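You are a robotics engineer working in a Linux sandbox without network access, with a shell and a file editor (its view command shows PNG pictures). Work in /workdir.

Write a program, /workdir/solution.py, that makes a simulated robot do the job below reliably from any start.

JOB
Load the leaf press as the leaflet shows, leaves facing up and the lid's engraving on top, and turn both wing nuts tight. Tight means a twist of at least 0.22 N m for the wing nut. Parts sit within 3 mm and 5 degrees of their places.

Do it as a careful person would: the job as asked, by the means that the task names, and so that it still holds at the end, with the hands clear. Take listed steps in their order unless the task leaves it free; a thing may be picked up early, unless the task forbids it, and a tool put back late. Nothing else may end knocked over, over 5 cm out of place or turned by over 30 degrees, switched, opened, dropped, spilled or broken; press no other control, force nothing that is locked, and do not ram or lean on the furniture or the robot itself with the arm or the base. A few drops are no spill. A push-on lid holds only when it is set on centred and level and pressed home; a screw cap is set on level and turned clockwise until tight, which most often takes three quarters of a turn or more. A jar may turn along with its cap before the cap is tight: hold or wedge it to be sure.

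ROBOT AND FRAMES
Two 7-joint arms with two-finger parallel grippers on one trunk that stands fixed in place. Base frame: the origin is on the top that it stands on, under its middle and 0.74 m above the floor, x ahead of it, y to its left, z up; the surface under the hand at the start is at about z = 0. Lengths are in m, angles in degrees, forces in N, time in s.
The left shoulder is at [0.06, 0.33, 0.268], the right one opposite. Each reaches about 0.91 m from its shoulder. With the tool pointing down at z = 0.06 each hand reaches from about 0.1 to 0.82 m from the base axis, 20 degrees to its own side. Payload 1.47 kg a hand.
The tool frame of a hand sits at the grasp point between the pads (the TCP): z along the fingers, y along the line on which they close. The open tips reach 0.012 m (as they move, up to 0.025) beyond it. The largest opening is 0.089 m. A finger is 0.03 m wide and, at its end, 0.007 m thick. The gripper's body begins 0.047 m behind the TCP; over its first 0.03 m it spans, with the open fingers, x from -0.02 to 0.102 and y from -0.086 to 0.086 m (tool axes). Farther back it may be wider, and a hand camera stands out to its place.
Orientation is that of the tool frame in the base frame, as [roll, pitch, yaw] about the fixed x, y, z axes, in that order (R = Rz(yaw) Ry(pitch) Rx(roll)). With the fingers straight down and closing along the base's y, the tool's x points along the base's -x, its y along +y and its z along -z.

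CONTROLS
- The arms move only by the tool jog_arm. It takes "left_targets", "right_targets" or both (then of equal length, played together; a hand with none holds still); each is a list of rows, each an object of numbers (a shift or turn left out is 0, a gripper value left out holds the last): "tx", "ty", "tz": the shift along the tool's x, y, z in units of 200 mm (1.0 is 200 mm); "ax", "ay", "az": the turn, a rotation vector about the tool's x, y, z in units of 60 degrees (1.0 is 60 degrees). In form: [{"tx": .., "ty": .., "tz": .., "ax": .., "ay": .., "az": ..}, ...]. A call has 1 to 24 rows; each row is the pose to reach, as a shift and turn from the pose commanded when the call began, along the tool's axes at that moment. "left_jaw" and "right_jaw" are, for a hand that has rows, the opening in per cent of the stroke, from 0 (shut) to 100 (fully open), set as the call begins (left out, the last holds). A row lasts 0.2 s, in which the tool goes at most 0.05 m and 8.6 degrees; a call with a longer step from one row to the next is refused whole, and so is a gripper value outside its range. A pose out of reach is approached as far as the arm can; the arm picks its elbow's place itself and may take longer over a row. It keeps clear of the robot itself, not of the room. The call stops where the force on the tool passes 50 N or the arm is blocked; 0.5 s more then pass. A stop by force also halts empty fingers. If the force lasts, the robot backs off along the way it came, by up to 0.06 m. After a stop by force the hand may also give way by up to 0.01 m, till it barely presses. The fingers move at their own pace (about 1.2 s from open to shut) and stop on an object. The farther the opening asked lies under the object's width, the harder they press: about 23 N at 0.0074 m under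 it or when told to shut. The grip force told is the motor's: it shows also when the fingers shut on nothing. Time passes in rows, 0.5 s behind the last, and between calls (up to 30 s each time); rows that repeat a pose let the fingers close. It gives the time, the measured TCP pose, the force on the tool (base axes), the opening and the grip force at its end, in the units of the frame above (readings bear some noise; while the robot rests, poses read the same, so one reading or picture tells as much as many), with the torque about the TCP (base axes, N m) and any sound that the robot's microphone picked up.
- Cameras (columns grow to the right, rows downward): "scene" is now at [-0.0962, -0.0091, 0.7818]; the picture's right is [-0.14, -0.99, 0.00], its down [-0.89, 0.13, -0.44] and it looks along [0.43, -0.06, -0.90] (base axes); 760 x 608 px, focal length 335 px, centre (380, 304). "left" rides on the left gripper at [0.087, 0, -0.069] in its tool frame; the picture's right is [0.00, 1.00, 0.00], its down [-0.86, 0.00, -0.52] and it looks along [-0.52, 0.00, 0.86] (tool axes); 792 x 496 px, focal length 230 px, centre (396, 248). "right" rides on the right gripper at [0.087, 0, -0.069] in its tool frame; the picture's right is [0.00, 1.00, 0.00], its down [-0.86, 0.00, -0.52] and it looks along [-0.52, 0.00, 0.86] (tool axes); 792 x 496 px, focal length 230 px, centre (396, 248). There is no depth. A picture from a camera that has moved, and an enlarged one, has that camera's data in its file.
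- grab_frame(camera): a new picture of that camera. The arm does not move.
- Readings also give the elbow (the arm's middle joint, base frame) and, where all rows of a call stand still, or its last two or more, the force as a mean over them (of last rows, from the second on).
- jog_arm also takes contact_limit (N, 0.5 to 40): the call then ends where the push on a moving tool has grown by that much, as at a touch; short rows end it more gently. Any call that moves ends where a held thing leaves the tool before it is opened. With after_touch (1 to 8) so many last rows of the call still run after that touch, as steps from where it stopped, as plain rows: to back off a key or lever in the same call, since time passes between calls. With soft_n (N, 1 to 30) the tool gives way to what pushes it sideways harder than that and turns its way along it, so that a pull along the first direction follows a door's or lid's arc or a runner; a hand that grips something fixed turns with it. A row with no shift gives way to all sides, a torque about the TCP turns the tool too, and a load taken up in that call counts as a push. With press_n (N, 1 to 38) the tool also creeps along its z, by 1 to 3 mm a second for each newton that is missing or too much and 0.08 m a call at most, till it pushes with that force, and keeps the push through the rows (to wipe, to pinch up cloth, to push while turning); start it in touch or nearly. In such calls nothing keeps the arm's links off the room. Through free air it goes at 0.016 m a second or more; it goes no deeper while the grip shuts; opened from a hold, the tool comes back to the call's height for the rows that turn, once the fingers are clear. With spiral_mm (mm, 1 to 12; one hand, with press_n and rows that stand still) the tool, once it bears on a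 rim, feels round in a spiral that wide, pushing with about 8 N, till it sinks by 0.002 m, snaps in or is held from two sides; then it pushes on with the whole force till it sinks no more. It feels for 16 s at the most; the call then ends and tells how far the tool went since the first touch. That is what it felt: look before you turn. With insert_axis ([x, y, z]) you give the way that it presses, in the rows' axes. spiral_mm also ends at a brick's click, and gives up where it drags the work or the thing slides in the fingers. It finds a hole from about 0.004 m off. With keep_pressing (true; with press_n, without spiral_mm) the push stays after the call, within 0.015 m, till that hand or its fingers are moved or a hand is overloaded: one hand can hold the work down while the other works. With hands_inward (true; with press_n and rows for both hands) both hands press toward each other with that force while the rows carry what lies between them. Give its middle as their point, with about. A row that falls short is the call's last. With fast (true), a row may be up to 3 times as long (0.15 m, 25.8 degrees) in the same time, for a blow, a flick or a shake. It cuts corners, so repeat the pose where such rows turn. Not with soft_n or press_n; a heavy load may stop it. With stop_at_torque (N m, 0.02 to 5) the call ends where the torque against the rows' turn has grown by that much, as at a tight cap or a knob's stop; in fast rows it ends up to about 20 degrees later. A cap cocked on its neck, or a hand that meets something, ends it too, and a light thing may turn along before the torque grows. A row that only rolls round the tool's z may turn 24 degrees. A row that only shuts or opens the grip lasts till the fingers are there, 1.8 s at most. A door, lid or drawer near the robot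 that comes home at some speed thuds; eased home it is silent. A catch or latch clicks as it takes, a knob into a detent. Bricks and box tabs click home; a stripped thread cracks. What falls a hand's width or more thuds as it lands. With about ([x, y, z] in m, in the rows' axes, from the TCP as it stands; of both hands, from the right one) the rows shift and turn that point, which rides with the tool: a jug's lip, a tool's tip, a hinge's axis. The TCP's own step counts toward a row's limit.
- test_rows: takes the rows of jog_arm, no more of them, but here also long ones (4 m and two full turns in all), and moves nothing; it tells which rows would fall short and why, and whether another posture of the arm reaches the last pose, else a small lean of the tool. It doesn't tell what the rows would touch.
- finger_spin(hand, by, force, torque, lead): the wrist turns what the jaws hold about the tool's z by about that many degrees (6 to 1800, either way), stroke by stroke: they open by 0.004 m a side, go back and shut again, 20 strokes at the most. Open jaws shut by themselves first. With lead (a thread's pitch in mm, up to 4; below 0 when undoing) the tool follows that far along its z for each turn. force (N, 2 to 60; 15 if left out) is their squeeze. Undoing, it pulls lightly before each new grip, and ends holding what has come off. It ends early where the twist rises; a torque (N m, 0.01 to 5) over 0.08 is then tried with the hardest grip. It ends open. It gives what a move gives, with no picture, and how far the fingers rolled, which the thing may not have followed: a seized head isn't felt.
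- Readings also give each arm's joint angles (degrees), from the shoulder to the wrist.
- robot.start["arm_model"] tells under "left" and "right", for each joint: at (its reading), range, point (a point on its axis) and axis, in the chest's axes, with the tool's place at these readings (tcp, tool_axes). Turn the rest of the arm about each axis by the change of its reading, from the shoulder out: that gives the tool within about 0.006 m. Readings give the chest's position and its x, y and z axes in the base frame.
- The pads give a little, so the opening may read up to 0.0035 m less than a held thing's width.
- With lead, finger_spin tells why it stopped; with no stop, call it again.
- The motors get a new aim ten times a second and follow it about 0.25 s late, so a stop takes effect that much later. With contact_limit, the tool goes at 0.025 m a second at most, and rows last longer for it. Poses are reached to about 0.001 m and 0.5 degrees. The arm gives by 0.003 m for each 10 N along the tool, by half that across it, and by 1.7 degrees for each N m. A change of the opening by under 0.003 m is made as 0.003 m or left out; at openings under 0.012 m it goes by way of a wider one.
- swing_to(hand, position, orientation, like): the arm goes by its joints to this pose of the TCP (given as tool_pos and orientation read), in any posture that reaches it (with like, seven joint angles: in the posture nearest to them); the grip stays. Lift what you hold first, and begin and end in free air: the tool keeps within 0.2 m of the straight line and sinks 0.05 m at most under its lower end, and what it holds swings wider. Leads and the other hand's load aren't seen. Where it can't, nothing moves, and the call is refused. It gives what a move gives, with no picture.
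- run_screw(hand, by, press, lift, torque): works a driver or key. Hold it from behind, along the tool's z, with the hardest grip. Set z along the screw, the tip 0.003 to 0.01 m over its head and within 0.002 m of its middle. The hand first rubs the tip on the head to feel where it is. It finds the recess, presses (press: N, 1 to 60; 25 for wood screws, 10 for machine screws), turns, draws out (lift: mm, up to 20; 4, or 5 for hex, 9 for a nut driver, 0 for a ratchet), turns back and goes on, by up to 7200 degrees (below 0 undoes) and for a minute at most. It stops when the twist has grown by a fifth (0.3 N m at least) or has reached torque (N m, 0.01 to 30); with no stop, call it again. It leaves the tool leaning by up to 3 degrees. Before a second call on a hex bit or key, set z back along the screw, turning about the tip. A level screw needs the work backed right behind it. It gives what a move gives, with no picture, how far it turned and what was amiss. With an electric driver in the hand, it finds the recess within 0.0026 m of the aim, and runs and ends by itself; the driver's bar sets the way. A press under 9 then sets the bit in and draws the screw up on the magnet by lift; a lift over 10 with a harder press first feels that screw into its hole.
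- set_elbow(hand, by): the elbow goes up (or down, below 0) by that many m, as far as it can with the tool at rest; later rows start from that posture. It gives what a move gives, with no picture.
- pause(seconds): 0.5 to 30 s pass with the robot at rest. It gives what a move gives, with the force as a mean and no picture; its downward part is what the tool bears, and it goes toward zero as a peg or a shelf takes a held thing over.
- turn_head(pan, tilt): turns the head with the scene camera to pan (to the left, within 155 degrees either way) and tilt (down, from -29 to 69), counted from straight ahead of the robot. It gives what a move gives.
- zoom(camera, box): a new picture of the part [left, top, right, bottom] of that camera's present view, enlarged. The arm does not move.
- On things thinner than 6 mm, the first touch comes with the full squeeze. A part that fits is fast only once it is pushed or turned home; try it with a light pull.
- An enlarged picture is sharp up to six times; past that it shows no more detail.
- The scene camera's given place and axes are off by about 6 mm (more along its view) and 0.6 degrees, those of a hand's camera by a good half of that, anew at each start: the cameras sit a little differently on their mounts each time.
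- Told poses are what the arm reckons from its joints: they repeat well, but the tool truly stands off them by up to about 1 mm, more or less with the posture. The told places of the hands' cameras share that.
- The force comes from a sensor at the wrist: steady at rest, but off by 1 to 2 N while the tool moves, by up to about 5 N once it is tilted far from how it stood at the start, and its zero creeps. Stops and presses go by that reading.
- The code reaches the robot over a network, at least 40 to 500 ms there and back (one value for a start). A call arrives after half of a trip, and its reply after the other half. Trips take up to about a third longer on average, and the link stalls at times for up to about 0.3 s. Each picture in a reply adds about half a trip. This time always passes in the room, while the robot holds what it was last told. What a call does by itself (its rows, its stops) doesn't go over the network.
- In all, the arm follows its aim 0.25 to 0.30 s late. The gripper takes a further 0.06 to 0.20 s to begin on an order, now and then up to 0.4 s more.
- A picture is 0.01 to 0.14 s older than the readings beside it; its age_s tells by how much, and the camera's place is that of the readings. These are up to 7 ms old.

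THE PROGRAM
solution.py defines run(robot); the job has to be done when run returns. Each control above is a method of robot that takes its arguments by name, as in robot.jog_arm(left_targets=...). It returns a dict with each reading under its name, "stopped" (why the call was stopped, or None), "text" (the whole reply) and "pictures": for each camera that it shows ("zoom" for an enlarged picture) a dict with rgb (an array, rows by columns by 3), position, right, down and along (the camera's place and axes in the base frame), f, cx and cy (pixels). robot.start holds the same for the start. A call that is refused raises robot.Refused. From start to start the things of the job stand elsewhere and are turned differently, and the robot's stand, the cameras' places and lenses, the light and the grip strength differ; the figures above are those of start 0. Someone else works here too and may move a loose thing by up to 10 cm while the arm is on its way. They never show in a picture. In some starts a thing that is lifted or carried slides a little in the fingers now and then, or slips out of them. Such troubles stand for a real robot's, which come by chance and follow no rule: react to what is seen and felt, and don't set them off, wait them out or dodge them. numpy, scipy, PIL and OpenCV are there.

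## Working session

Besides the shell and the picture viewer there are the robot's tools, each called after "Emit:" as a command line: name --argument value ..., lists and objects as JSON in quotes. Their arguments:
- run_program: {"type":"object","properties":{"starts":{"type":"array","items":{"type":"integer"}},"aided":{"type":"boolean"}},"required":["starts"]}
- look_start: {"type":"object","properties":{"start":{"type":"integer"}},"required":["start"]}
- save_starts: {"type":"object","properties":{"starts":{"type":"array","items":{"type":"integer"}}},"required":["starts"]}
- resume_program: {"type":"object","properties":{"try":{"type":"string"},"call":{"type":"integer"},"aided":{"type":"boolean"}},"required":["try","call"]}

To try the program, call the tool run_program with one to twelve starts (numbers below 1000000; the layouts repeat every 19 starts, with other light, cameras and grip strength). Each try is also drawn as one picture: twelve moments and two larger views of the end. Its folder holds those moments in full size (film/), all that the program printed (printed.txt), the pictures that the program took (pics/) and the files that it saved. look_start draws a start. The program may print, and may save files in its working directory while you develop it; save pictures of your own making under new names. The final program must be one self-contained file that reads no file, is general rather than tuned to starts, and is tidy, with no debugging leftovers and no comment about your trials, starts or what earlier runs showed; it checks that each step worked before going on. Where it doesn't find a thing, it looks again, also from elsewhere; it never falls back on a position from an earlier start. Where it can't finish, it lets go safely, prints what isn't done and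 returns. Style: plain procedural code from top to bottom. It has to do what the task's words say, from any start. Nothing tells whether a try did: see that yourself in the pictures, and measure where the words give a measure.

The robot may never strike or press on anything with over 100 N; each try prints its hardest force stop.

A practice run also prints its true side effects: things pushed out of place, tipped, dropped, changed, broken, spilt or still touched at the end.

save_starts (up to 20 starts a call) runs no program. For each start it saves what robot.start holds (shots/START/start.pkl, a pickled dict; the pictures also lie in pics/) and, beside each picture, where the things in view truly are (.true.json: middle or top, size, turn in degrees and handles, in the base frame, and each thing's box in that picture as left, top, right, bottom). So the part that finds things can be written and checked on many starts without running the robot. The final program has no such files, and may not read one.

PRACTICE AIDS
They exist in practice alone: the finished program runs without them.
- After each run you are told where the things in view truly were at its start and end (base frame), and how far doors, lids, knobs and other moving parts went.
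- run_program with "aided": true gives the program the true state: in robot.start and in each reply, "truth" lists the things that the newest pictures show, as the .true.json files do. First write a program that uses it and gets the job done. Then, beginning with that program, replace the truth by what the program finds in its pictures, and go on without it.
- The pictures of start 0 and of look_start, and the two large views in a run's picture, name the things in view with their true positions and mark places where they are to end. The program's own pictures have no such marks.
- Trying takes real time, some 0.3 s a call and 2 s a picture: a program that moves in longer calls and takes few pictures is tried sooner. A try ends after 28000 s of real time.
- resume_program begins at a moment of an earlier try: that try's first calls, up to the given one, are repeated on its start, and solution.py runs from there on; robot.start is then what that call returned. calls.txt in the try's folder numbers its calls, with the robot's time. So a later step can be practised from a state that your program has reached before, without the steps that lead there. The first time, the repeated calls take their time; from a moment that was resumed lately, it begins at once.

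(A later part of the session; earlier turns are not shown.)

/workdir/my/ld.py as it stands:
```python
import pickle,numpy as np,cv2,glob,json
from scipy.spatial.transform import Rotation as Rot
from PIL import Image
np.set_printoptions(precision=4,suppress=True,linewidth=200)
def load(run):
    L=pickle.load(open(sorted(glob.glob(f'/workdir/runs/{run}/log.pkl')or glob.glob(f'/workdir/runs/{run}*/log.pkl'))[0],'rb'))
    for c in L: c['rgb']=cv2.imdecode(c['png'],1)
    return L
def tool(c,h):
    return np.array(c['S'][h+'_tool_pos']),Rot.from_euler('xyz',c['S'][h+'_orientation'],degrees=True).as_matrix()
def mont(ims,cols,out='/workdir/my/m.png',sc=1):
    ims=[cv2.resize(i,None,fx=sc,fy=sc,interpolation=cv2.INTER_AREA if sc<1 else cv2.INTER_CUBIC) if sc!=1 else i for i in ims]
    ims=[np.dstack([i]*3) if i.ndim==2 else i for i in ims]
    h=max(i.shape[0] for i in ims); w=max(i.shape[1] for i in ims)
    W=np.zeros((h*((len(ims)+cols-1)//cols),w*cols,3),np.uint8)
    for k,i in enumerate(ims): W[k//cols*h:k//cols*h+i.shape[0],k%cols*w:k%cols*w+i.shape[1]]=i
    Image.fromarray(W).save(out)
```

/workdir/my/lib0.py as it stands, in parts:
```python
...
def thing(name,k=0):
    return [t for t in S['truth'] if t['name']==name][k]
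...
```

View /workdir/my/m.png

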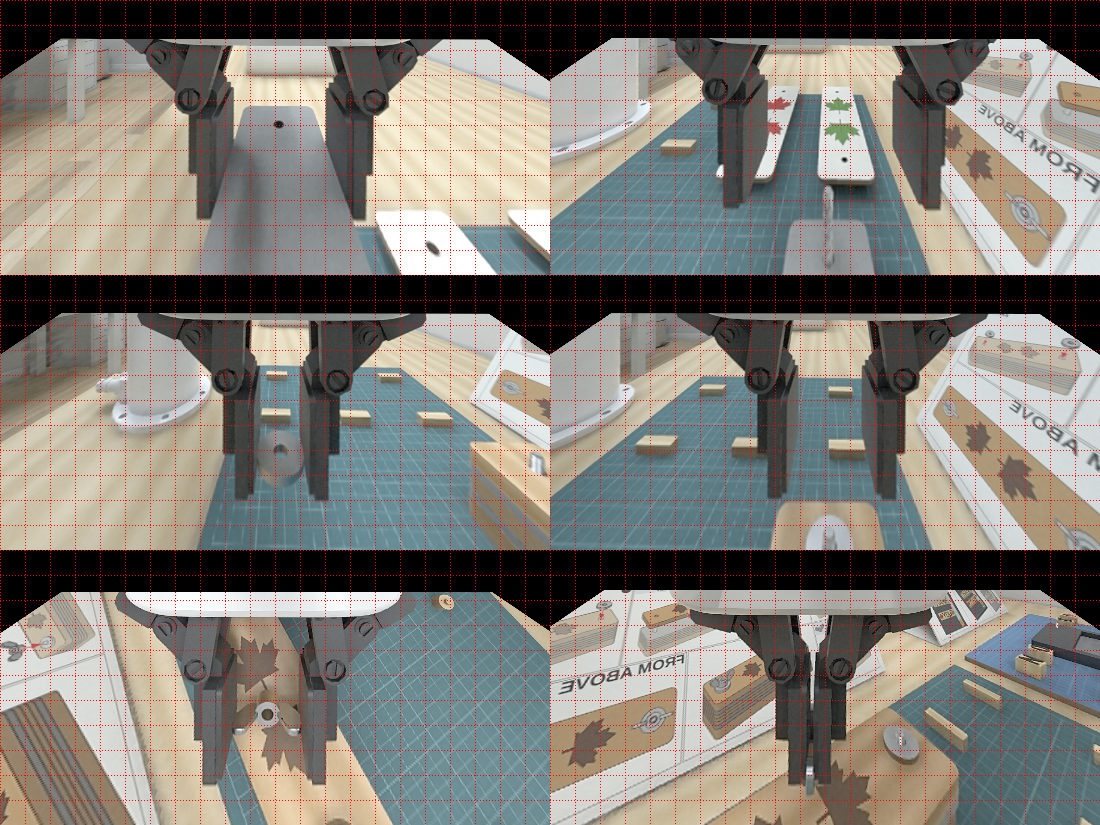

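```bash
mkdir -p /workdir/my/parts; cd /workdir/my; cat > parts/a_head.py <<'E'
"""Load the leaf press as its leaflet shows and turn both wing nuts tight."""
import cv2
import numpy as np
from scipy.ndimage import gaussian_filter, gaussian_filter1d, maximum_filter
from scipy.optimize import least_squares
from scipy.spatial.transform import Rotation

LAYERS = ["felt", "red", "yellow", "green", "felt", "lid"]
THICK = {"base": 0.015, "felt": 0.006, "red": 0.005, "yellow": 0.005, "green": 0.005, "lid": 0.012}
LENGTH, WIDTH = 0.180, 0.054
BOLT_SPACING, BOLT_HEIGHT = 0.140, 0.064
BOARD_LENGTH, BOARD_WIDTH, BOARD_TOP, RISER_TOP = 0.615, 0.300, 0.009, 0.021
WASHER_SIZE, WASHER_THICK = 0.022, 0.004
NUT_SPAN, NUT_HEIGHT, HUB_RADIUS, HUB_HEIGHT = 0.0356, 0.019, 0.00665, 0.0094
WING = np.array([(5.6, 2.6), (12, 4.3), (17.5, 10.9), (17.8, 12.2), (17.2, 17.2), (15.6, 19), (12, 19), (5.6, 9.4)]) / 1000
SIDE = {"left": 1, "right": -1}
UP = np.array([0.0, 0.0, 1.0])

state = {}  # the robot, its newest readings and what has been measured


# ---------------------------------------------------------------- geometry

def turn(axes, angles):
    return Rotation.from_euler(axes, angles, degrees=True).as_matrix()


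def heading(vector):
    return np.degrees(np.arctan2(vector[1], vector[0]))


def wrap(angle, period=360):
    return (angle + period / 2) % period - period / 2


def shifted(thing, step):
    """The thing shifted by step[:3] and turned about its own place by step[3:6], in base axes."""
    return dict(thing, at=thing["at"] + step[:3], axes=Rotation.from_rotvec(step[3:6]).as_matrix() @ thing["axes"])


def from_local(thing, points):
    return thing["at"] + np.asarray(points) @ thing["axes"].T


def to_local(thing, points):
    return (np.asarray(points) - thing["at"]) @ thing["axes"]


def tool(hand):
    return {"at": np.array(state[hand + "_tool_pos"]), "axes": turn("xyz", state[hand + "_orientation"])}


E
cat > parts/b_pics.py <<'E'
# ---------------------------------------------------------------- pictures

def make_view(hand, picture):
    """A white-balanced picture with the camera's told place; state["mount"] holds the correction to that."""
    rgb = (picture["rgb"] * state["gain"][hand]).astype(np.float32)
    return {"rgb": rgb, "hand": hand, "f": picture["f"], "centre": np.array([picture["cx"], picture["cy"]]),
            "told_at": from_local(tool(hand), state["camera"][hand]),
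            "told_axes": np.column_stack([picture["right"], picture["down"], picture["along"]])}


def camera(view, mount=None):
    mount = state["mount"][view["hand"]] if mount is None else mount
    return {"at": view["told_at"] + view["told_axes"] @ mount[:3],
            "axes": view["told_axes"] @ Rotation.from_rotvec(mount[3:]).as_matrix()}


def project(view, points, mount=None):
    local = to_local(camera(view, mount), points)
    return view["centre"] + view["f"] * local[..., :2] / np.maximum(local[..., 2:], 1e-3)


def sample(view, pixels, past_fingers=False):
    """Colours at a 2-D array of pixel places; NaN outside the picture and where the fingers may be in the way."""
    spots = np.clip(pixels - 0.5, -9, 9999).astype(np.float32)
    colours = cv2.remap(view["rgb"], spots, None, cv2.INTER_LINEAR, borderValue=(np.nan,) * 3)
    if not past_fingers:
        colours[pixels[..., 1] - view["centre"][1] > 0.15 * view["f"]] = np.nan
    return colours


def grid(centre, half, step):
    """Level points round a centre, indexed [x, y]."""
    counts = np.round(np.broadcast_to(half, 2) / step).astype(int)
    x, y = np.meshgrid(*(np.arange(-n, n + 1) * step for n in counts), indexing="ij")
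    return centre + np.stack([x, y, 0 * x], -1)


def top_view(views, points):
    """What the views show at a grid of points; later views lie over earlier ones."""
    picture = np.full(points.shape, np.nan, np.float32)
    for view in views:
        pixels = project(view, points)
        middle = np.array(points.shape[:2]) // 2
        shrink = np.linalg.norm(pixels[tuple(middle)] - pixels[tuple(middle + [0, 1])])
        if shrink > 1.2:
            view = dict(view, rgb=cv2.GaussianBlur(view["rgb"], (0, 0), 0.45 * min(shrink, 12)))
        colours = sample(view, pixels)
        picture = np.where(np.isfinite(colours), colours, picture)
    return picture


def peaks(score, spacing, floor, count):
    """Indices of the highest local maxima, best first."""
    found = np.argwhere((score == maximum_filter(score, spacing)) & (score > floor))
    return [tuple(index) for index in found[np.argsort(-score[tuple(found.T)])][:count]]


E
cat > parts/c_plates.py <<'E'
# ---------------------------------------------------------------- the plates: base, layers and lid

def plate_kind(views, plate):
    """Tells the plates apart by the colour of their faces and of the leaves on them."""
    def colour(along, half):
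        spots = np.concatenate([grid(np.array([side * along, 0, 0]), half, 0.002) for side in (1, -1)])
        colours = top_view(views, from_local(plate, spots)).reshape(-1, 3)
        colours = colours[np.isfinite(colours).all(1)]
        return np.median(colours, 0) + 1 if len(colours) else None

    face, leaf = colour(0.068, (0.012, 0.02)), colour(0.026, (0.006, 0.006))
    if face is None or leaf is None:
        return None
    tint = leaf / face
    if 0.4 < face[2] / face[0] < 0.72 and face[1] < face[0]:
        return "lid" if tint[0] < 0.72 else "base"
    if face.min() < 0.85 * face.max() or face.max() < 60:
        return None
    if tint.min() > 0.75:
        return "felt" if face.mean() < 185 else None
    if tint[1] > tint[0]:
        return "green"
    return "yellow" if tint[1] > 0.65 * tint[0] else "red"


def find_plates(views, centre, half):
    """All rectangles of the plates' size about a centre, at about its height, best first."""
    step = 0.002
    points = grid(centre, half, step)
    picture = np.log(top_view(views, points) + 25)
    size = int(np.hypot(*picture.shape[:2]))
    long, wide = round(LENGTH / 2 / step), round(WIDTH / 2 / step)
    best, best_yaw = np.zeros(picture.shape[:2]), np.zeros(picture.shape[:2])
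    for yaw in range(0, 180, 2):
        warp = cv2.getRotationMatrix2D((picture.shape[1] // 2, picture.shape[0] // 2), -yaw, 1)
        warp[:, 2] += size // 2 - np.array(picture.shape[1::-1]) // 2
        turned = cv2.warpAffine(picture, warp, (size, size), borderValue=(np.nan,) * 3)
        sides = []
        for axis, offset, run in ((0, long, (2 * wide - 6, 1)), (1, wide, (1, 2 * long - 8))):
            change = np.nan_to_num(np.roll(turned, 1, axis) - np.roll(turned, -1, axis))
            change = cv2.blur(change, (min(run[0], 7), min(run[1], 7)))
            edge = cv2.blur(np.minimum(np.linalg.norm(change, axis=2) / 0.4, 1), run)
            edge = maximum_filter(edge, (5, 1) if axis == 0 else (1, 1))
            sides += [np.roll(edge, offset, axis), np.roll(edge, -offset, axis)]
        score = np.prod(np.maximum(sides, 0), 0) ** 0.25
        score = cv2.warpAffine(score, warp, picture.shape[1::-1], flags=cv2.WARP_INVERSE_MAP | cv2.INTER_LINEAR)
        best_yaw[score > best] = yaw
        best = np.maximum(best, score)
    plates = []
    for index in peaks(gaussian_filter(best, 0.7), 15, 0.3, 60):
        plate = {"at": points[index], "axes": turn("z", best_yaw[index]), "score": best[index]}
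        plate["kind"] = plate_kind(views, plate)
        if plate["kind"]:
            plates.append(plate)
    return plates


E
cat > off.py <<'E'
import sys,glob,time
from ld import *
src=''.join(open(f).read() for f in sorted(glob.glob('/workdir/my/parts/*.py')))
exec(compile(src,'sol','exec'))
def setup(L):
    state.update(gain={},camera={h:np.array([.0868,0,-.0695]) for h in SIDE},mount={h:np.zeros(6) for h in SIDE})
    for h in SIDE:
        cs=[c for c in L if c['tag'].startswith(h) and c['f']<250]
        b=np.median(cs[0]['rgb'][470:490,350:450].reshape(-1,3),0) if cs else np.ones(3); state['gain'][h]=b.mean()/b
def V(c):
    state.update({k:v for k,v in c['S'].items()}); v=make_view(c['tag'].split(':')[0],c); v['tag']=c['tag']; v['S']=c['S']; return v
def u8(p): return np.clip(np.nan_to_num(p),0,255).astype('u1')
E
cat > t1.py <<'E'
from off import *
for s in (2,5,8,14,17,18):
    L=load(f'013_start{s}'); setup(L); T=L[0]['all']
    for tag in('right:first',):
        vs=[V(c) for c in L if c['tag']==tag]
        t=time.time(); P=find_plates(vs,np.array([.3,-.15,.022]),(.27,.5)); print(s,tag,time.time()-t)
        for p in P:
            t=min(T,key=lambda t:np.hypot(*(t['centre'][:2]-p['at'][:2])))
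            print('  ',p['kind'],p['at'],round(heading(p['axes'][:,0])),round(p['score'],2),t['name'],(p['at']-t['centre'])[:2].round(3),t['yaw'])
E
python t1.py
```

```text
2 right:first 2.5463333129882812
   yellow [0.226 0.144 0.022] 90 1.0 yellow leaf blotter [-0.001  0.007] -90.0
   green [ 0.426 -0.284  0.022] 90 1.0 green leaf blotter [0.003 0.003] -90.0
   red [ 0.328 -0.284  0.022] 90 1.0 red leaf blotter [0.003 0.003] -90.0
   felt [0.424 0.146 0.022] 90 1.0 felt pad [0.001 0.009] -90.0
   lid [0.324 0.15  0.022] 90 1.0 press lid [-0.001  0.013] -90.0
   felt [ 0.23  -0.282  0.022] 90 0.92 felt pad [0.003 0.005] -90.0
   base [0.322 0.208 0.022] 90 0.75 letter y block [-0.003 -0.06 ] -84.0
   green [ 0.378 -0.256  0.022] 40 0.66 green leaf blotter [-0.045  0.031] -90.0
   green [ 0.362 -0.344  0.022] 0 0.65 red leaf blotter [ 0.037 -0.057] -90.0
   green [ 0.36  -0.22   0.022] 0 0.67 red leaf blotter [0.035 0.067] -90.0
   lid [0.274 0.116 0.022] 140 0.66 yellow leaf blotter [ 0.047 -0.021] -90.0
   felt [ 0.362 -0.288  0.022] 0 0.64 red leaf blotter [ 0.037 -0.001] -90.0
   base [0.27  0.2   0.022] 170 0.63 letter h block [ 0.02  -0.068] -95.0
   base [0.272 0.082 0.022] 4 0.62 yellow leaf blotter [ 0.045 -0.055] -90.0
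   base [0.222 0.036 0.022] 84 0.61 steel washer [-0.008  0.085] -90.0
   felt [ 0.278 -0.22   0.022] 0 0.61 red leaf blotter [-0.047  0.067] -90.0
   felt [ 0.276 -0.344  0.022] 0 0.58 felt pad [ 0.049 -0.057] -90.0
   felt [0.32  0.246 0.022] 94 0.6 letter y block [-0.005 -0.022] -84.0
   green [0.324 0.268 0.022] 172 0.55 letter y block [-0.001  0.   ] -84.0
   base [0.26  0.24  0.022] 46 0.54 letter h block [ 0.01  -0.028] -95.0
   felt [ 0.274 -0.3    0.022] 30 0.54 felt pad [ 0.047 -0.013] -90.0
   felt [0.35  0.204 0.022] 62 0.54 letter y block [ 0.025 -0.064] -84.0
   green [0.428 0.262 0.022] 0 0.53 letter n block [ 0.028 -0.006] -84.0
   yellow [ 0.486 -0.172  0.022] 60 0.51 wing nut [ 0.003 -0.111] 15.0
   green [0.372 0.112 0.022] 142 0.51 press lid [ 0.047 -0.025] -90.0
   felt [0.324 0.068 0.022] 90 0.53 press lid [-0.001 -0.069] -90.0
   yellow [0.358 0.084 0.022] 178 0.5 press lid [ 0.033 -0.053] -90.0
   base [0.186 0.228 0.022] 140 0.46 letter h block [-0.064 -0.04 ] -95.0
   felt [0.324 0.034 0.022] 90 0.45 press lid [-0.001 -0.103] -90.0
5 right:first 2.465325355529785
   base [ 0.32  -0.208  0.022] 82 1.0 press base [-0.001  0.001] -97.0
   red [ 0.282 -0.422  0.022] 82 0.99 red leaf blotter [-0.003 -0.004] -97.0
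   yellow [0.238 0.02  0.022] 82 1.0 yellow leaf blotter [-0.003  0.005] -97.0
   green [ 0.38  -0.432  0.022] 82 1.0 green leaf blotter [-0.002 -0.002] -97.0
   felt [ 0.184 -0.408  0.022] 84 0.88 felt pad [-0.004 -0.002] -97.0
   felt [ 0.434 -0.006  0.022] 82 0.84 felt pad [-0.001  0.003] -97.0
   lid [0.334 0.01  0.022] 82 0.75 press lid [-0.004  0.007] -97.0
   felt [0.244 0.078 0.022] 84 0.72 yellow leaf blotter [0.003 0.063] -97.0
   base [ 0.288 -0.38   0.022] 80 0.72 red leaf blotter [0.003 0.038] -97.0
   green [ 0.334 -0.4    0.022] 32 0.69 red leaf blotter [0.049 0.018] -97.0
   base [0.336 0.034 0.022] 84 0.72 press lid [-0.002  0.031] -97.0
   green [ 0.322 -0.36   0.022] 174 0.69 red leaf blotter [0.037 0.058] -97.0
   lid [ 0.28  -0.014  0.022] 132 0.66 yellow leaf blotter [ 0.039 -0.029] -97.0
   lid [ 0.222 -0.086  0.022] 80 0.64 wing nut [-0.033  0.031] 113.0
   base [ 0.274 -0.048  0.022] 174 0.65 yellow leaf blotter [ 0.033 -0.063] -97.0
   base [ 0.232 -0.032  0.022] 84 0.65 yellow leaf blotter [-0.009 -0.047] -97.0
   felt [ 0.236 -0.35   0.022] 172 0.66 felt pad [0.048 0.056] -97.0
   base [0.288 0.072 0.022] 168 0.63 yellow leaf blotter [0.047 0.057] -97.0
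   base [ 0.326 -0.05   0.022] 82 0.62 press lid [-0.012 -0.053] -97.0
   lid [0.25  0.122 0.022] 84 0.61 letter h block [ 0.    -0.046] -95.0
   green [ 0.306 -0.486  0.022] 172 0.67 red leaf blotter [ 0.021 -0.068] -97.0
   base [0.284 0.04  0.022] 10 0.61 yellow leaf blotter [0.043 0.025] -97.0
   green [0.426 0.16  0.022] 0 0.59 letter n block [ 0.026 -0.008] -84.0
   green [ 0.234 -0.384  0.022] 134 0.59 felt pad [0.046 0.022] -97.0
   felt [ 0.29  -0.484  0.022] 172 0.62 red leaf blotter [ 0.005 -0.066] -97.0
   green [0.422 0.24  0.022] 0 0.59 letter o block [0.022 0.01 ] -95.0
   base [ 0.324 -0.182  0.022] 82 0.59 press base [0.003 0.027] -97.0
   felt [ 0.304 -0.038  0.022] 60 0.55 press lid [-0.034 -0.041] -97.0
   felt [ 0.226 -0.428  0.022] 20 0.55 felt pad [ 0.038 -0.022] -97.0
   felt [ 0.222 -0.466  0.022] 164 0.56 felt pad [ 0.034 -0.06 ] -97.0
   yellow [ 0.448 -0.37   0.022] 0 0.55 green leaf blotter [0.066 0.06 ] -97.0
8 right:first 2.3685362339019775
   base [ 0.356 -0.124  0.022] 82 1.0 press base [-0.007  0.   ] -98.0
   yellow [0.204 0.076 0.022] 94 0.99 yellow leaf blotter [-0.006  0.002] -86.0
   green [ 0.426 -0.334  0.022] 94 1.0 green leaf blotter [-0.008  0.002] -86.0
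   red [ 0.328 -0.34   0.022] 94 1.0 red leaf blotter [-0.008  0.003] -86.0
   felt [ 0.232 -0.348  0.022] 94 0.84 felt pad [-0.006  0.001] -86.0
   felt [0.398 0.088 0.022] 94 0.85 felt pad [-0.007  0.001] -86.0
   base [0.202 0.13  0.022] 92 0.78 yellow leaf blotter [-0.008  0.056] -86.0
   base [0.3   0.074 0.022] 92 0.71 press lid [-0.008 -0.006] -86.0
   base [0.296 0.138 0.022] 92 0.66 press lid [-0.012  0.058] -86.0
   green [ 0.378 -0.312  0.022] 40 0.65 red leaf blotter [0.042 0.031] -86.0
   green [ 0.362 -0.276  0.022] 4 0.65 red leaf blotter [0.026 0.067] -86.0
   base [0.254 0.05  0.022] 144 0.64 yellow leaf blotter [ 0.044 -0.024] -86.0
   green [0.318 0.252 0.022] 0 0.61 letter y block [-0.007 -0.016] -84.0
   base [ 0.206 -0.032  0.022] 88 0.62 steel washer [-0.019  0.08 ] -86.0
   base [0.28  0.076 0.022] 112 0.61 press lid [-0.028 -0.004] -86.0
   green [ 0.366 -0.4    0.022] 4 0.63 red leaf blotter [ 0.03  -0.057] -86.0
   base [ 0.206 -0.004  0.022] 90 0.59 yellow leaf blotter [-0.004 -0.078] -86.0
   felt [ 0.276 -0.282  0.022] 4 0.58 felt pad [0.038 0.067] -86.0
   base [0.248 0.108 0.022] 24 0.57 yellow leaf blotter [0.038 0.034] -86.0
   green [0.42  0.252 0.022] 0 0.57 letter n block [ 0.02  -0.016] -84.0
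   base [0.256 0.018 0.022] 6 0.56 yellow leaf blotter [ 0.046 -0.056] -86.0
   felt [ 0.278 -0.396  0.022] 174 0.55 felt pad [ 0.04  -0.047] -86.0
   felt [ 0.276 -0.358  0.022] 30 0.53 felt pad [ 0.038 -0.009] -86.0
   felt [0.304 0.02  0.022] 94 0.54 press lid [-0.004 -0.06 ] -86.0
   base [ 0.488 -0.278  0.022] 60 0.51 green leaf blotter [0.054 0.058] -86.0
   yellow [ 0.47  -0.292  0.022] 50 0.52 green leaf blotter [0.036 0.044] -86.0
   green [0.35  0.052 0.022] 146 0.5 press lid [ 0.042 -0.028] -86.0
   felt [ 0.306 -0.012  0.022] 94 0.49 press lid [-0.002 -0.092] -86.0
   lid [ 0.318 -0.22   0.022] 96 0.48 teal project board [-0.004 -0.089] -86.0
14 right:first 2.493201494216919
   green [ 0.43  -0.32   0.022] 90 1.0 green leaf blotter [ 0.002 -0.002] -90.0
   base [ 0.34  -0.104  0.022] 90 1.0 press base [0.001 0.003] -90.0
   yellow [0.228 0.112 0.022] 90 1.0 yellow leaf blotter [-0.001  0.008] -90.0
   red [ 0.33  -0.32   0.022] 90 1.0 red leaf blotter [-0.    -0.001] -90.0
   felt [ 0.232 -0.32   0.022] 90 0.98 felt pad [-0.  0.] -90.0
   felt [0.428 0.114 0.022] 90 0.85 felt pad [0.003 0.008] -90.0
   base [0.326 0.104 0.022] 90 0.8 press lid [-0.001 -0.001] -90.0
   green [ 0.366 -0.256  0.022] 0 0.77 red leaf blotter [0.036 0.063] -90.0
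   base [0.326 0.134 0.022] 90 0.77 press lid [-0.001  0.029] -90.0
   felt [0.428 0.134 0.022] 90 0.77 felt pad [0.003 0.028] -90.0
   green [ 0.368 -0.382  0.022] 0 0.76 red leaf blotter [ 0.038 -0.063] -90.0
   felt [0.326 0.18  0.022] 90 0.71 press lid [-0.001  0.075] -90.0
   green [ 0.382 -0.294  0.022] 38 0.68 green leaf blotter [-0.046  0.024] -90.0
   lid [0.276 0.086 0.022] 140 0.68 yellow leaf blotter [ 0.047 -0.018] -90.0
   felt [ 0.282 -0.256  0.022] 0 0.69 red leaf blotter [-0.048  0.063] -90.0
   felt [ 0.366 -0.326  0.022] 0 0.66 red leaf blotter [ 0.036 -0.007] -90.0
   base [0.272 0.05  0.022] 2 0.67 yellow leaf blotter [ 0.043 -0.054] -90.0
   base [0.272 0.166 0.022] 172 0.63 yellow leaf blotter [0.043 0.062] -90.0
   base [0.224 0.002 0.022] 86 0.63 steel washer [-0.01   0.084] -90.0
   base [0.272 0.118 0.022] 0 0.67 yellow leaf blotter [0.043 0.014] -90.0
   felt [ 0.276 -0.382  0.022] 0 0.64 felt pad [ 0.044 -0.062] -90.0
   base [0.274 0.14  0.022] 20 0.6 yellow leaf blotter [0.045 0.036] -90.0
   base [0.228 0.062 0.022] 90 0.61 yellow leaf blotter [-0.001 -0.042] -90.0
   base [0.228 0.032 0.022] 90 0.61 yellow leaf blotter [-0.001 -0.072] -90.0
   felt [ 0.472 -0.286  0.022] 46 0.59 green leaf blotter [0.044 0.032] -90.0
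   green [ 0.278 -0.294  0.022] 144 0.58 felt pad [0.046 0.026] -90.0
   green [ 0.282 -0.168  0.022] 0 0.6 steel washer [ 0.048 -0.034] -90.0
   felt [ 0.276 -0.336  0.022] 28 0.56 felt pad [ 0.044 -0.016] -90.0
   lid [0.232 0.212 0.022] 86 0.59 letter h block [-0.018 -0.056] -95.0
   felt [0.428 0.262 0.022] 178 0.56 letter n block [ 0.028 -0.006] -84.0
   lid [0.368 0.162 0.022] 48 0.54 press lid [0.041 0.057] -90.0
   base [ 0.34  -0.134  0.022] 90 0.54 press base [ 0.001 -0.027] -90.0
   lid [0.326 0.22  0.022] 90 0.54 letter y block [ 0.001 -0.048] -84.0
17 right:first 2.3606479167938232
   yellow [ 0.244 -0.07   0.022] 90 1.0 yellow leaf blotter [-0.003  0.002] -89.0
   base [ 0.396 -0.258  0.022] 136 1.0 press base [-0.004  0.003] -45.0
   lid [ 0.342 -0.068  0.022] 90 1.0 press lid [-0.003  0.003] -89.0
   red [ 0.344 -0.496  0.022] 90 1.0 red leaf blotter [-0.005 -0.001] -89.0
   green [ 0.444 -0.496  0.022] 90 1.0 green leaf blotter [-0.003 -0.002] -89.0
   felt [ 0.442 -0.066  0.022] 90 0.98 felt pad [-0.001  0.004] -89.0
   felt [ 0.246 -0.496  0.022] 90 0.93 felt pad [-0.005  0.   ] -89.0
   base [ 0.244 -0.014  0.022] 90 0.79 yellow leaf blotter [-0.003  0.058] -89.0
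   green [ 0.38  -0.432  0.022] 0 0.77 red leaf blotter [0.031 0.063] -89.0
   base [ 0.342 -0.128  0.022] 90 0.72 press lid [-0.003 -0.057] -89.0
   base [ 0.342 -0.09   0.022] 90 0.71 press lid [-0.003 -0.019] -89.0
   felt [ 0.34  -0.006  0.022] 90 0.71 press lid [-0.005  0.065] -89.0
   green [ 0.394 -0.47   0.022] 38 0.69 red leaf blotter [0.045 0.025] -89.0
   green [ 0.382 -0.502  0.022] 0 0.71 red leaf blotter [ 0.033 -0.007] -89.0
   base [ 0.288 -0.132  0.022] 0 0.7 yellow leaf blotter [ 0.041 -0.06 ] -89.0
   base [ 0.288 -0.008  0.022] 0 0.68 yellow leaf blotter [0.041 0.064] -89.0
   green [ 0.382 -0.558  0.022] 0 0.7 red leaf blotter [ 0.033 -0.063] -89.0
   felt [ 0.344 -0.42   0.022] 90 0.68 red leaf blotter [-0.005  0.075] -89.0
   felt [0.244 0.032 0.022] 90 0.65 letter h block [-0.006 -0.036] -95.0
   felt [ 0.29  -0.434  0.022] 0 0.65 felt pad [0.039 0.062] -89.0
   lid [ 0.292 -0.098  0.022] 140 0.64 yellow leaf blotter [ 0.045 -0.026] -89.0
   lid [ 0.292 -0.038  0.022] 44 0.64 yellow leaf blotter [0.045 0.034] -89.0
   lid [ 0.246 -0.172  0.022] 92 0.63 steel washer [-0.006  0.086] -89.0
   base [ 0.342 -0.186  0.022] 90 0.61 press base [-0.058  0.075] -45.0
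   base [ 0.342 -0.168  0.022] 90 0.61 press lid [-0.003 -0.097] -89.0
   felt [ 0.322 -0.486  0.022] 66 0.61 red leaf blotter [-0.027  0.009] -89.0
   green [ 0.294 -0.468  0.022] 140 0.61 felt pad [0.043 0.028] -89.0
   green [0.422 0.14  0.022] 0 0.58 letter o block [0.022 0.01 ] -95.0
   felt [ 0.482 -0.404  0.022] 50 0.57 green leaf blotter [0.035 0.09 ] -89.0
18 right:first 2.303618907928467
   yellow [0.188 0.038 0.022] 90 1.0 yellow leaf blotter [0.001 0.001] -91.0
   green [ 0.378 -0.398  0.022] 88 1.0 green leaf blotter [ 0.003 -0.008] -91.0
   red [ 0.278 -0.396  0.022] 88 1.0 red leaf blotter [ 0.001 -0.008] -91.0
   base [ 0.354 -0.156  0.022] 152 0.96 press base [ 0.005 -0.003] 152.0
   felt [0.388 0.034 0.022] 90 0.9 felt pad [0.005 0.   ] -91.0
   felt [ 0.178 -0.394  0.022] 90 0.87 felt pad [-0.001 -0.007] -91.0
   base [0.19  0.09  0.022] 88 0.83 yellow leaf blotter [0.003 0.053] -91.0
   lid [0.286 0.028 0.022] 88 0.78 press lid [ 0.001 -0.008] -91.0
   green [ 0.318 -0.334  0.022] 178 0.71 red leaf blotter [0.041 0.054] -91.0
   base [0.286 0.09  0.022] 90 0.71 press lid [0.001 0.054] -91.0
   base [ 0.238 -0.026  0.022] 0 0.69 press lid [-0.047 -0.062] -91.0
   green [0.282 0.284 0.022] 178 0.67 green leaf block [0.007 0.004] -84.0
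   green [ 0.33  -0.37   0.022] 38 0.69 green leaf blotter [-0.045  0.02 ] -91.0
   lid [0.236 0.008 0.022] 138 0.68 press lid [-0.049 -0.028] -91.0
   base [ 0.284 -0.024  0.022] 88 0.68 press lid [-0.001 -0.06 ] -91.0
   felt [ 0.224 -0.332  0.022] 0 0.68 felt pad [0.045 0.055] -91.0
   yellow [ 0.512 -0.094  0.022] 82 0.68 leaf press leaflet [-0.049  0.047] -89.0
   base [0.192 0.14  0.022] 86 0.65 letter h block [-0.008 -0.078] -95.0
   green [0.28  0.206 0.022] 0 0.65 letter y block [ 0.005 -0.012] -84.0
   base [ 0.182 -0.07   0.022] 84 0.64 steel washer [-0.005  0.079] -91.0
   yellow [ 0.316 -0.404  0.022] 0 0.64 red leaf blotter [ 0.039 -0.016] -91.0
   base [0.236 0.066 0.022] 18 0.62 yellow leaf blotter [0.049 0.029] -91.0
   base [0.236 0.092 0.022] 170 0.61 yellow leaf blotter [0.049 0.055] -91.0
   felt [ 0.292 -0.46   0.022] 178 0.61 red leaf blotter [ 0.015 -0.072] -91.0
   yellow [ 0.498 -0.272  0.022] 90 0.64 leaf press leaflet [-0.063 -0.131] -89.0
   base [ 0.188 -0.04   0.022] 90 0.59 yellow leaf blotter [ 0.001 -0.077] -91.0
   yellow [ 0.51  -0.114  0.022] 84 0.61 leaf press leaflet [-0.051  0.027] -89.0
   felt [0.382 0.206 0.022] 0 0.61 letter n block [ 0.032 -0.012] -84.0
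   lid [ 0.284 -0.06   0.022] 90 0.58 press lid [-0.001 -0.096] -91.0
   felt [ 0.428 -0.37   0.022] 40 0.58 green leaf blotter [0.053 0.02 ] -91.0
   yellow [ 0.44  -0.334  0.022] 0 0.58 green leaf blotter [0.065 0.056] -91.0
   base [0.284 0.144 0.022] 92 0.58 letter y block [ 0.009 -0.074] -84.0
   green [ 0.228 -0.366  0.022] 140 0.57 felt pad [0.049 0.021] -91.0
   green [ 0.314 -0.46   0.022] 178 0.57 red leaf blotter [ 0.037 -0.072] -91.0
   green [0.38  0.286 0.022] 0 0.59 letter o block [0.03  0.006] -95.0
   green [0.168 0.222 0.022] 90 0.58 letter h block [-0.032  0.004] -95.0
   felt [ 0.224 -0.45   0.022] 170 0.58 felt pad [ 0.045 -0.063] -91.0
   felt [ 0.224 -0.41   0.022] 26 0.55 felt pad [ 0.045 -0.023] -91.0
```

```bash
cd /workdir/my; cat > t2.py <<'E'
from off import *
ims=[]
for s in (2,5,8,17):
    L=load(f'013_start{s}'); setup(L); T=L[0]['all']
    for tag in('right:first','left:survey'):
        vs=[V(c) for c in L if c['tag']==tag]
        p=top_view(vs,grid(np.array([.3,-.15,.022]),(.25,.5),.002))
        l=np.log(p+5); warm=l[...,0]-l[...,2]
        s0=np.median(warm[(warm>.2)]); 
        wood=np.clip((warm-s0-.05)/.08,0,1)
        neu=np.clip((.2-(l.max(2)-l.min(2)))/.1,0,1)
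        print(s,tag,s0)
        ims+= [u8(p)[::-1,::-1],u8(np.dstack([wood*255,neu*255,np.clip((warm-s0+.1)*600,0,255)]))[::-1,::-1]]
mont(ims,4,sc=.85)
E
python t2.py
```

```text
2 right:first 0.3290391
2 left:survey 0.31511092
5 right:first 0.32527447
5 left:survey 0.30879784
8 right:first 0.3245182
8 left:survey 0.3089819
17 right:first 0.33809662
17 left:survey 0.28132796
```

View /workdir/my/m.png

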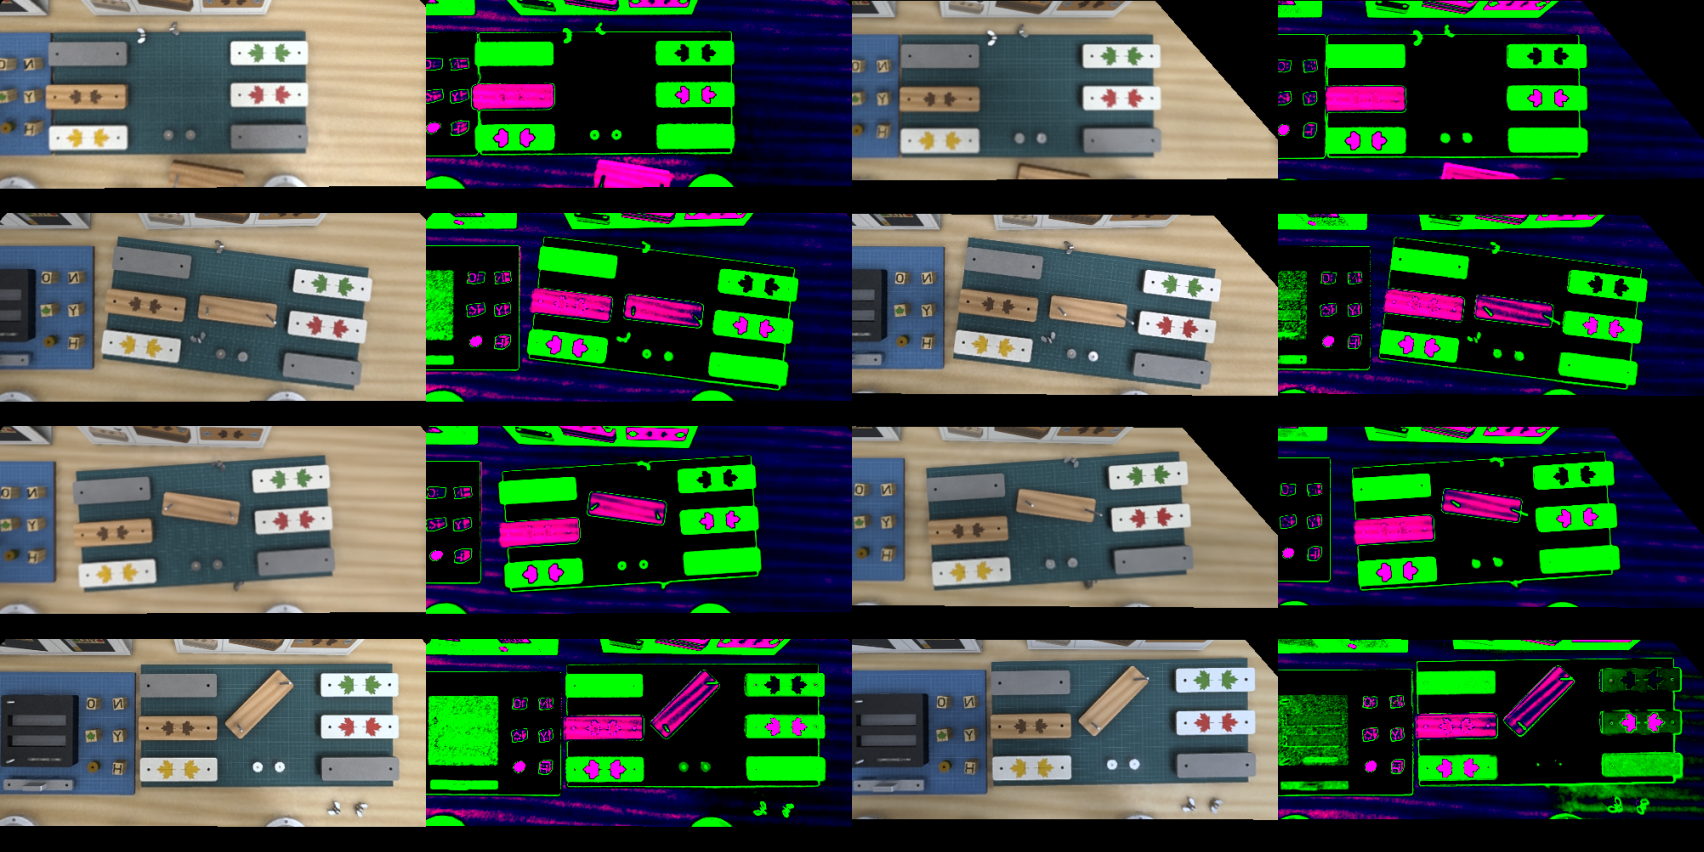

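```bash
cd /workdir/my; cat > parts/c_plates.py <<'E'
# ---------------------------------------------------------------- the board and the plates: base, layers and lid

def ramp(value, low, high):
    return np.nan_to_num(np.clip((value - low) / (high - low), 0, 1))


def colour_masks(picture):
    """Soft masks of what is white or grey, of what is wood (the table counts half) and of the teal board."""
    log = np.log(picture + 5)
    warmth = log[..., 0] - log[..., 2]
    plain = ramp(np.ptp(log, axis=-1), 0.22, 0.12) * ramp(picture.max(-1), 45, 70)
    wood = (ramp(warmth, 0.1, 0.2) + ramp(warmth - state["table_warmth"], 0.05, 0.13)) / 2
    teal = ramp(log[..., 1] - log[..., 0], 0.1, 0.2) * ramp(log[..., 2] - log[..., 1], 0.3, 0.2)
    return plain, wood, teal


def match_rectangle(mask, step, length, width, yaws, gap=0.0):
    """Best score and yaw at each place for a filled rectangle with clear sides; its middle gap isn't counted."""
    size = int(np.hypot(*mask.shape))
    long, wide, rim = round(length / 2 / step), round(width / 2 / step), max(2, round(0.005 / step))
    end = long - round(gap / 2 / step)
    best, best_yaw = np.full(mask.shape, -1.0), np.zeros(mask.shape)
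    for yaw in yaws:
        warp = cv2.getRotationMatrix2D((mask.shape[1] // 2, mask.shape[0] // 2), -float(yaw), 1)
        warp[:, 2] += size // 2 - np.array(mask.shape[::-1]) // 2
        turned = cv2.warpAffine(mask.astype(np.float32), warp, (size, size))

        def pair(rows, columns, offset, axis):
            mean = cv2.blur(turned, (columns | 1, rows | 1))
            return [np.roll(mean, offset, axis), np.roll(mean, -offset, axis)]

        inside = np.minimum(*pair(end - 1, 2 * wide - 2, long - end // 2 - 1, 0))
        outside = pair(rim, 2 * wide, long + rim // 2 + 1, 0) + pair(2 * long, rim, wide + rim // 2 + 1, 1)
        score = inside - 0.6 * np.max(outside, 0) - 0.4 * np.mean(outside, 0)
        score = cv2.warpAffine(score, warp, mask.shape[::-1], flags=cv2.WARP_INVERSE_MAP | cv2.INTER_LINEAR)
        best_yaw[score > best] = yaw
        best = np.maximum(best, score)
    return best, best_yaw


def plate_kind(views, plate, wooden):
    """Tells the plates apart by the leaves on them; None for a blotter that shows none."""
    def colour(along, half):
        spots = np.concatenate([grid(np.array([side * along, 0, 0]), half, 0.002) for side in (1, -1)])
        colours = top_view(views, from_local(plate, spots)).reshape(-1, 3)
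        return np.median(np.nan_to_num(colours), 0) + 1

    face = colour(0.068, (0.012, 0.02))
    tint = colour(0.026, (0.006, 0.006)) / face
    if wooden:
        return "lid" if tint[0] < 0.72 else "base"
    if tint.min() > 0.75:
        return "felt" if face.mean() < 185 else None
    if tint[1] > tint[0]:
        return "green"
    return "yellow" if tint[1] > 0.65 * tint[0] else "red"


def find_plates(views, centre, half):
    """The plates that lie about a centre, at about its height, best first."""
    points = grid(centre, half, 0.002)
    plain, wood, _ = colour_masks(top_view(views, points))
    plates = []
    for mask, gap, floor in ((plain, 0.1, 0.4), (wood, 0.0, 0.17)):
        score, yaw = match_rectangle(mask, 0.002, LENGTH, WIDTH, range(0, 180, 2), gap)
        for index in peaks(gaussian_filter(score, 1), 21, floor, 10):
            plate = {"at": points[index], "axes": turn("z", yaw[index]), "score": score[index]}
            plate["kind"] = plate_kind(views, plate, mask is wood)
            plates.append(plate)
    return sorted(plates, key=lambda plate: -plate["score"])


def find_board(views):
    """The teal board, or None. What lies on it counts as board."""
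    points = grid(np.array([0.3, -0.17, BOARD_TOP]), (0.26, 0.55), 0.002)
    teal = cv2.morphologyEx((colour_masks(top_view(views, points))[2] > 0.5).astype(np.uint8), cv2.MORPH_OPEN, np.ones((4, 4)))
    count, labels, stats, _ = cv2.connectedComponentsWithStats(teal)
    if count < 2:
        return None
    spots = points[labels == 1 + stats[1:, cv2.CC_STAT_AREA].argmax()]
    middle, size, yaw = cv2.minAreaRect(spots[:, :2].astype(np.float32))
    if abs(max(size) - BOARD_LENGTH) > 0.04 or abs(min(size) - BOARD_WIDTH) > 0.025:
        return None
    return {"at": np.array([*middle, BOARD_TOP]), "axes": turn("z", wrap(yaw, 90))}


def balance_colours(view):
    """Takes the brightest patches on the table for white paper, and notes how warm the table then looks."""
    picture = top_view([view], grid(np.array([0.3, -0.17, RISER_TOP]), (0.17, 0.5), 0.004)).reshape(-1, 3)
    picture = picture[np.isfinite(picture).all(1)]
    low, high = np.percentile(picture[:, 2], [94, 98])
    gain = 230 / np.median(picture[(picture[:, 2] >= low) & (picture[:, 2] <= high)], 0)
    state["gain"][view["hand"]] *= gain
    view["rgb"] *= gain
    warmth = np.log((picture[:, 0] * gain[0] + 5) / (picture[:, 2] * gain[2] + 5))
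    state["table_warmth"] = np.median(warmth[warmth > 0.15])


E
cat > off.py <<'E'
import sys,glob,time
from ld import *
src=''.join(open(f).read() for f in sorted(glob.glob('/workdir/my/parts/*.py')))
exec(compile(src,'sol','exec'))
def setup(L):
    state.update(gain={h:np.ones(3) for h in SIDE},camera={h:np.array([.0868,0,-.0695]) for h in SIDE},mount={h:np.zeros(6) for h in SIDE})
    for h in SIDE:
        cs=[c for c in L if c['tag']==h+':survey']
        if cs: balance_colours(V(cs[0]))
def V(c):
    state.update({k:v for k,v in c['S'].items()}); v=make_view(c['tag'].split(':')[0],c); v['tag']=c['tag']; v['S']=c['S']; return v
def u8(p): return np.clip(np.nan_to_num(p),0,255).astype('u1')
E
cat > t1.py <<'E'
from off import *
for s in (2,5,8,14,17,18):
    L=load(f'013_start{s}'); setup(L); T=L[0]['all']
    for tag in('right:first','left:survey'):
        vs=[V(c) for c in L if c['tag']==tag]; balance_colours(vs[0])
        t=time.time(); P=find_plates(vs,np.array([.3,-.15,.022]),(.27,.5)); B=find_board(vs); tb=[t for t in T if 'teal' in t['name']][0]
        print(s,tag,round(time.time()-t,1),state['gain'][vs[0]['hand']].round(2),round(state['table_warmth'],2),B and (((B['at']-tb['centre'])[:2]*1e3).round(),round(heading(B['axes'][:,0])-tb['yaw']-90,1)))
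        o=[]
        for p in P:
            t=min(T,key=lambda t:np.hypot(*(t['centre'][:2]-p['at'][:2]))); d=np.hypot(*(t['centre'][:2]-p['at'][:2]))
            o.append(f"{p['kind']}:{p['score']:.2f}"+(f"({d*1e3:.0f})" if str(p['kind']) in t['name'] and d<.02 else f"XX{p['at'][:2]}"))
        print('    ',' '.join(o))
E
python t1.py
```

```text
2 right:first 1.4 [0.94 0.96 0.99] 0.31 (array([6., 8.]), np.float64(0.3))
     felt:0.83(4) green:0.81(6) felt:0.79(7) red:0.70(6) yellow:0.63(5) None:0.58XX[ 0.376 -0.22 ] None:0.57XX[ 0.376 -0.346] felt:0.54XX[0.474 0.236] felt:0.47XX[ 0.276 -0.346] felt:0.46XX[ 0.276 -0.244] lid:0.44(9) base:0.33XX[ 0.144 -0.136] base:0.20XX[0.228 0.132] base:0.20XX[0.508 0.17 ] lid:0.20XX[0.324 0.336] base:0.17XX[ 0.328 -0.27 ]
2 left:survey 1.2 [0.99 1.01 1.03] 0.32 (array([-2., 11.]), np.float64(0.0))
     green:0.72(7) red:0.69(6) felt:0.68(6) lid:0.58(11) felt:0.57(10) None:0.57XX[ 0.37  -0.348] None:0.56XX[ 0.37 -0.22] felt:0.55XX[0.47  0.244] felt:0.48XX[ 0.268 -0.348] felt:0.48XX[ 0.268 -0.222] felt:0.46XX[0.468 0.096] base:0.27XX[ 0.15  -0.086] base:0.21XX[0.222 0.134] base:0.18XX[ 0.504 -0.306]
5 right:first 1.0 [1.05 1.09 1.17] 0.33 (array([1., 4.]), np.float64(-0.2))
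     felt:0.74(3) green:0.68(3) base:0.68(3) felt:0.67(4) red:0.63(4) yellow:0.59(6) None:0.58XX[ 0.322 -0.488] None:0.56XX[ 0.34  -0.362] felt:0.45XX[ 0.222 -0.476] felt:0.45XX[ 0.236 -0.372] lid:0.40(7) base:0.29XX[0.34 0.04] base:0.21XX[0.144 0.264] base:0.21XX[0.236 0.008] lid:0.20XX[0.322 0.174] base:0.20XX[0.24  0.044] base:0.19XX[0.324 0.236] base:0.18XX[0.508 0.098] base:0.18XX[ 0.284 -0.406]
5 left:survey 1.2 [1.09 1.06 1.1 ] 0.32 (array([1., 8.]), np.float64(-0.2))
     felt:0.84(3) red:0.83(5) green:0.83(4) yellow:0.81(4) felt:0.77(4) base:0.65(7) None:0.56XX[ 0.322 -0.482] None:0.53XX[ 0.338 -0.358] lid:0.51(6) felt:0.44XX[ 0.236 -0.37 ] felt:0.44XX[ 0.224 -0.47 ] felt:0.43XX[ 0.226 -0.446] base:0.21XX[0.238 0.006] base:0.21XX[0.152 0.266] base:0.19XX[0.242 0.046]
8 right:first 1.4 [1.03 1.06 1.09] 0.31 (array([-3.,  4.]), np.float64(-0.3))
     felt:0.84(7) felt:0.83(7) green:0.82(8) base:0.80(5) red:0.73(7) yellow:0.72(6) None:0.56XX[ 0.382 -0.4  ] None:0.53XX[ 0.372 -0.274] felt:0.45XX[ 0.276 -0.304] felt:0.45XX[ 0.282 -0.406] lid:0.43(10) felt:0.43XX[ 0.28 -0.38] base:0.21XX[ 0.548 -0.022] base:0.21XX[ 0.54  -0.192] lid:0.20XX[0.318 0.266] base:0.19XX[ 0.52  -0.048] base:0.19XX[ 0.336 -0.026] base:0.19XX[0.208 0.062] lid:0.18XX[0.32  0.328] base:0.18XX[0.5  0.16]
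8 left:survey 1.2 [1.1  1.12 1.09] 0.31 (array([ 3., -3.]), np.float64(-0.2))
     felt:0.83(3) base:0.67(4) yellow:0.67(4) red:0.60(9) None:0.59XX[ 0.388 -0.414] felt:0.59(11) green:0.57(10) None:0.54XX[ 0.38  -0.284] lid:0.49(2) felt:0.49XX[0.464 0.024] felt:0.45XX[ 0.28  -0.314] felt:0.45XX[ 0.288 -0.42 ] base:0.22XX[ 0.514 -0.362] base:0.20XX[0.21 0.06] base:0.19XX[0.156 0.264] base:0.18XX[ 0.334 -0.338]
14 right:first 1.1 [0.98 1.02 1.09] 0.33 (array([4., 6.]), np.float64(0.0))
     base:0.79(4) green:0.73(3) felt:0.71(0) red:0.71(1) felt:0.66(7) None:0.60XX[ 0.38  -0.256] None:0.60XX[ 0.38  -0.384] yellow:0.51(6) felt:0.45XX[ 0.278 -0.384] felt:0.42XX[ 0.278 -0.258] base:0.33XX[0.33 0.1 ] base:0.31XX[0.328 0.146] base:0.27XX[0.328 0.206] lid:0.24XX[0.326 0.274] base:0.21XX[0.23  0.098] base:0.21XX[0.166 0.266] base:0.20XX[0.512 0.172] base:0.20XX[0.226 0.142] lid:0.19XX[0.238 0.214]
14 left:survey 1.1 [0.95 0.96 0.99] 0.36 (array([3., 6.]), np.float64(0.7))
     green:0.98(6) felt:0.98(4) red:0.87(5) felt:0.85(6) yellow:0.79(2) base:0.78(3) None:0.56XX[ 0.378 -0.252] None:0.55XX[ 0.38  -0.376] lid:0.54(3) felt:0.44XX[ 0.28  -0.352] felt:0.42XX[ 0.278 -0.284] base:0.27XX[0.324 0.138] base:0.21XX[0.232 0.09 ] base:0.20XX[0.482 0.264] base:0.19XX[0.154 0.264] base:0.19XX[ 0.51 -0.33] base:0.18XX[0.228 0.138] base:0.18XX[0.322 0.2  ]
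17 right:first 1.1 [0.98 1.   1.05] 0.4 (array([0., 4.]), np.float64(-1.0))
     felt:0.90(5) felt:0.90(1) yellow:0.84(4) red:0.80(5) green:0.79(5) base:0.69(4) None:0.59XX[ 0.394 -0.558] None:0.55XX[ 0.392 -0.432] felt:0.51XX[0.482 0.028] felt:0.45XX[ 0.292 -0.454] felt:0.44XX[ 0.292 -0.536] lid:0.43(6) base:0.24XX[ 0.246 -0.052] base:0.23XX[ 0.244 -0.082] base:0.23XX[0.144 0.262] base:0.22XX[ 0.524 -0.564] base:0.19XX[0.514 0.016] base:0.19XX[0.146 0.196] base:0.19XX[ 0.532 -0.4  ] base:0.19XX[ 0.344 -0.48 ]
17 left:survey 1.6 [1.05 1.11 1.22] 0.36 (array([ 8., -1.]), np.float64(-0.2))
     green:0.66(12) felt:0.61(5) None:0.61XX[ 0.402 -0.44 ] None:0.59XX[ 0.406 -0.57 ] felt:0.59(10) base:0.56(6) red:0.52(10) felt:0.47XX[ 0.304 -0.57 ] felt:0.45XX[ 0.302 -0.462] green:0.41XX[ 0.402 -0.466] base:0.34XX[ 0.346 -0.05 ] base:0.24XX[ 0.25  -0.052] base:0.23XX[0.15 0.26] base:0.23XX[ 0.248 -0.082] base:0.22XX[0.152 0.198] base:0.20XX[ 0.354 -0.488] base:0.19XX[0.514 0.022] base:0.19XX[0.328 0.138] lid:0.17XX[0.254 0.016]
18 right:first 1.4 [1.   1.03 1.08] 0.35 (array([ 6., -3.]), np.float64(-0.2))
     felt:0.78(5) green:0.71(9) felt:0.70(7) yellow:0.66(1) base:0.61(6) red:0.61(9) None:0.60XX[ 0.328 -0.462] None:0.55XX[ 0.33  -0.332] felt:0.48XX[ 0.226 -0.458] felt:0.44XX[ 0.228 -0.352] lid:0.36(5) lid:0.23XX[ 0.506 -0.11 ] base:0.22XX[ 0.508 -0.28 ] lid:0.22XX[0.278 0.22 ] base:0.21XX[0.28  0.282] base:0.21XX[0.19  0.024] base:0.20XX[0.494 0.12 ] base:0.18XX[ 0.28  -0.382] base:0.18XX[0.468 0.15 ]
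18 left:survey 1.7 [0.98 1.04 1.11] 0.35 (array([4., 4.]), np.float64(0.3))
     felt:0.78(4) green:0.78(3) felt:0.77(3) red:0.76(2) yellow:0.64(4) None:0.60XX[ 0.33  -0.328] None:0.59XX[ 0.328 -0.454] base:0.53(6) felt:0.47XX[ 0.226 -0.454] felt:0.45XX[ 0.226 -0.35 ] felt:0.45XX[ 0.444 -0.024] lid:0.42(7) base:0.23XX[ 0.506 -0.28 ] base:0.22XX[0.188 0.03 ] lid:0.19XX[ 0.504 -0.108] base:0.19XX[0.272 0.29 ] base:0.19XX[ 0.28  -0.374]
```

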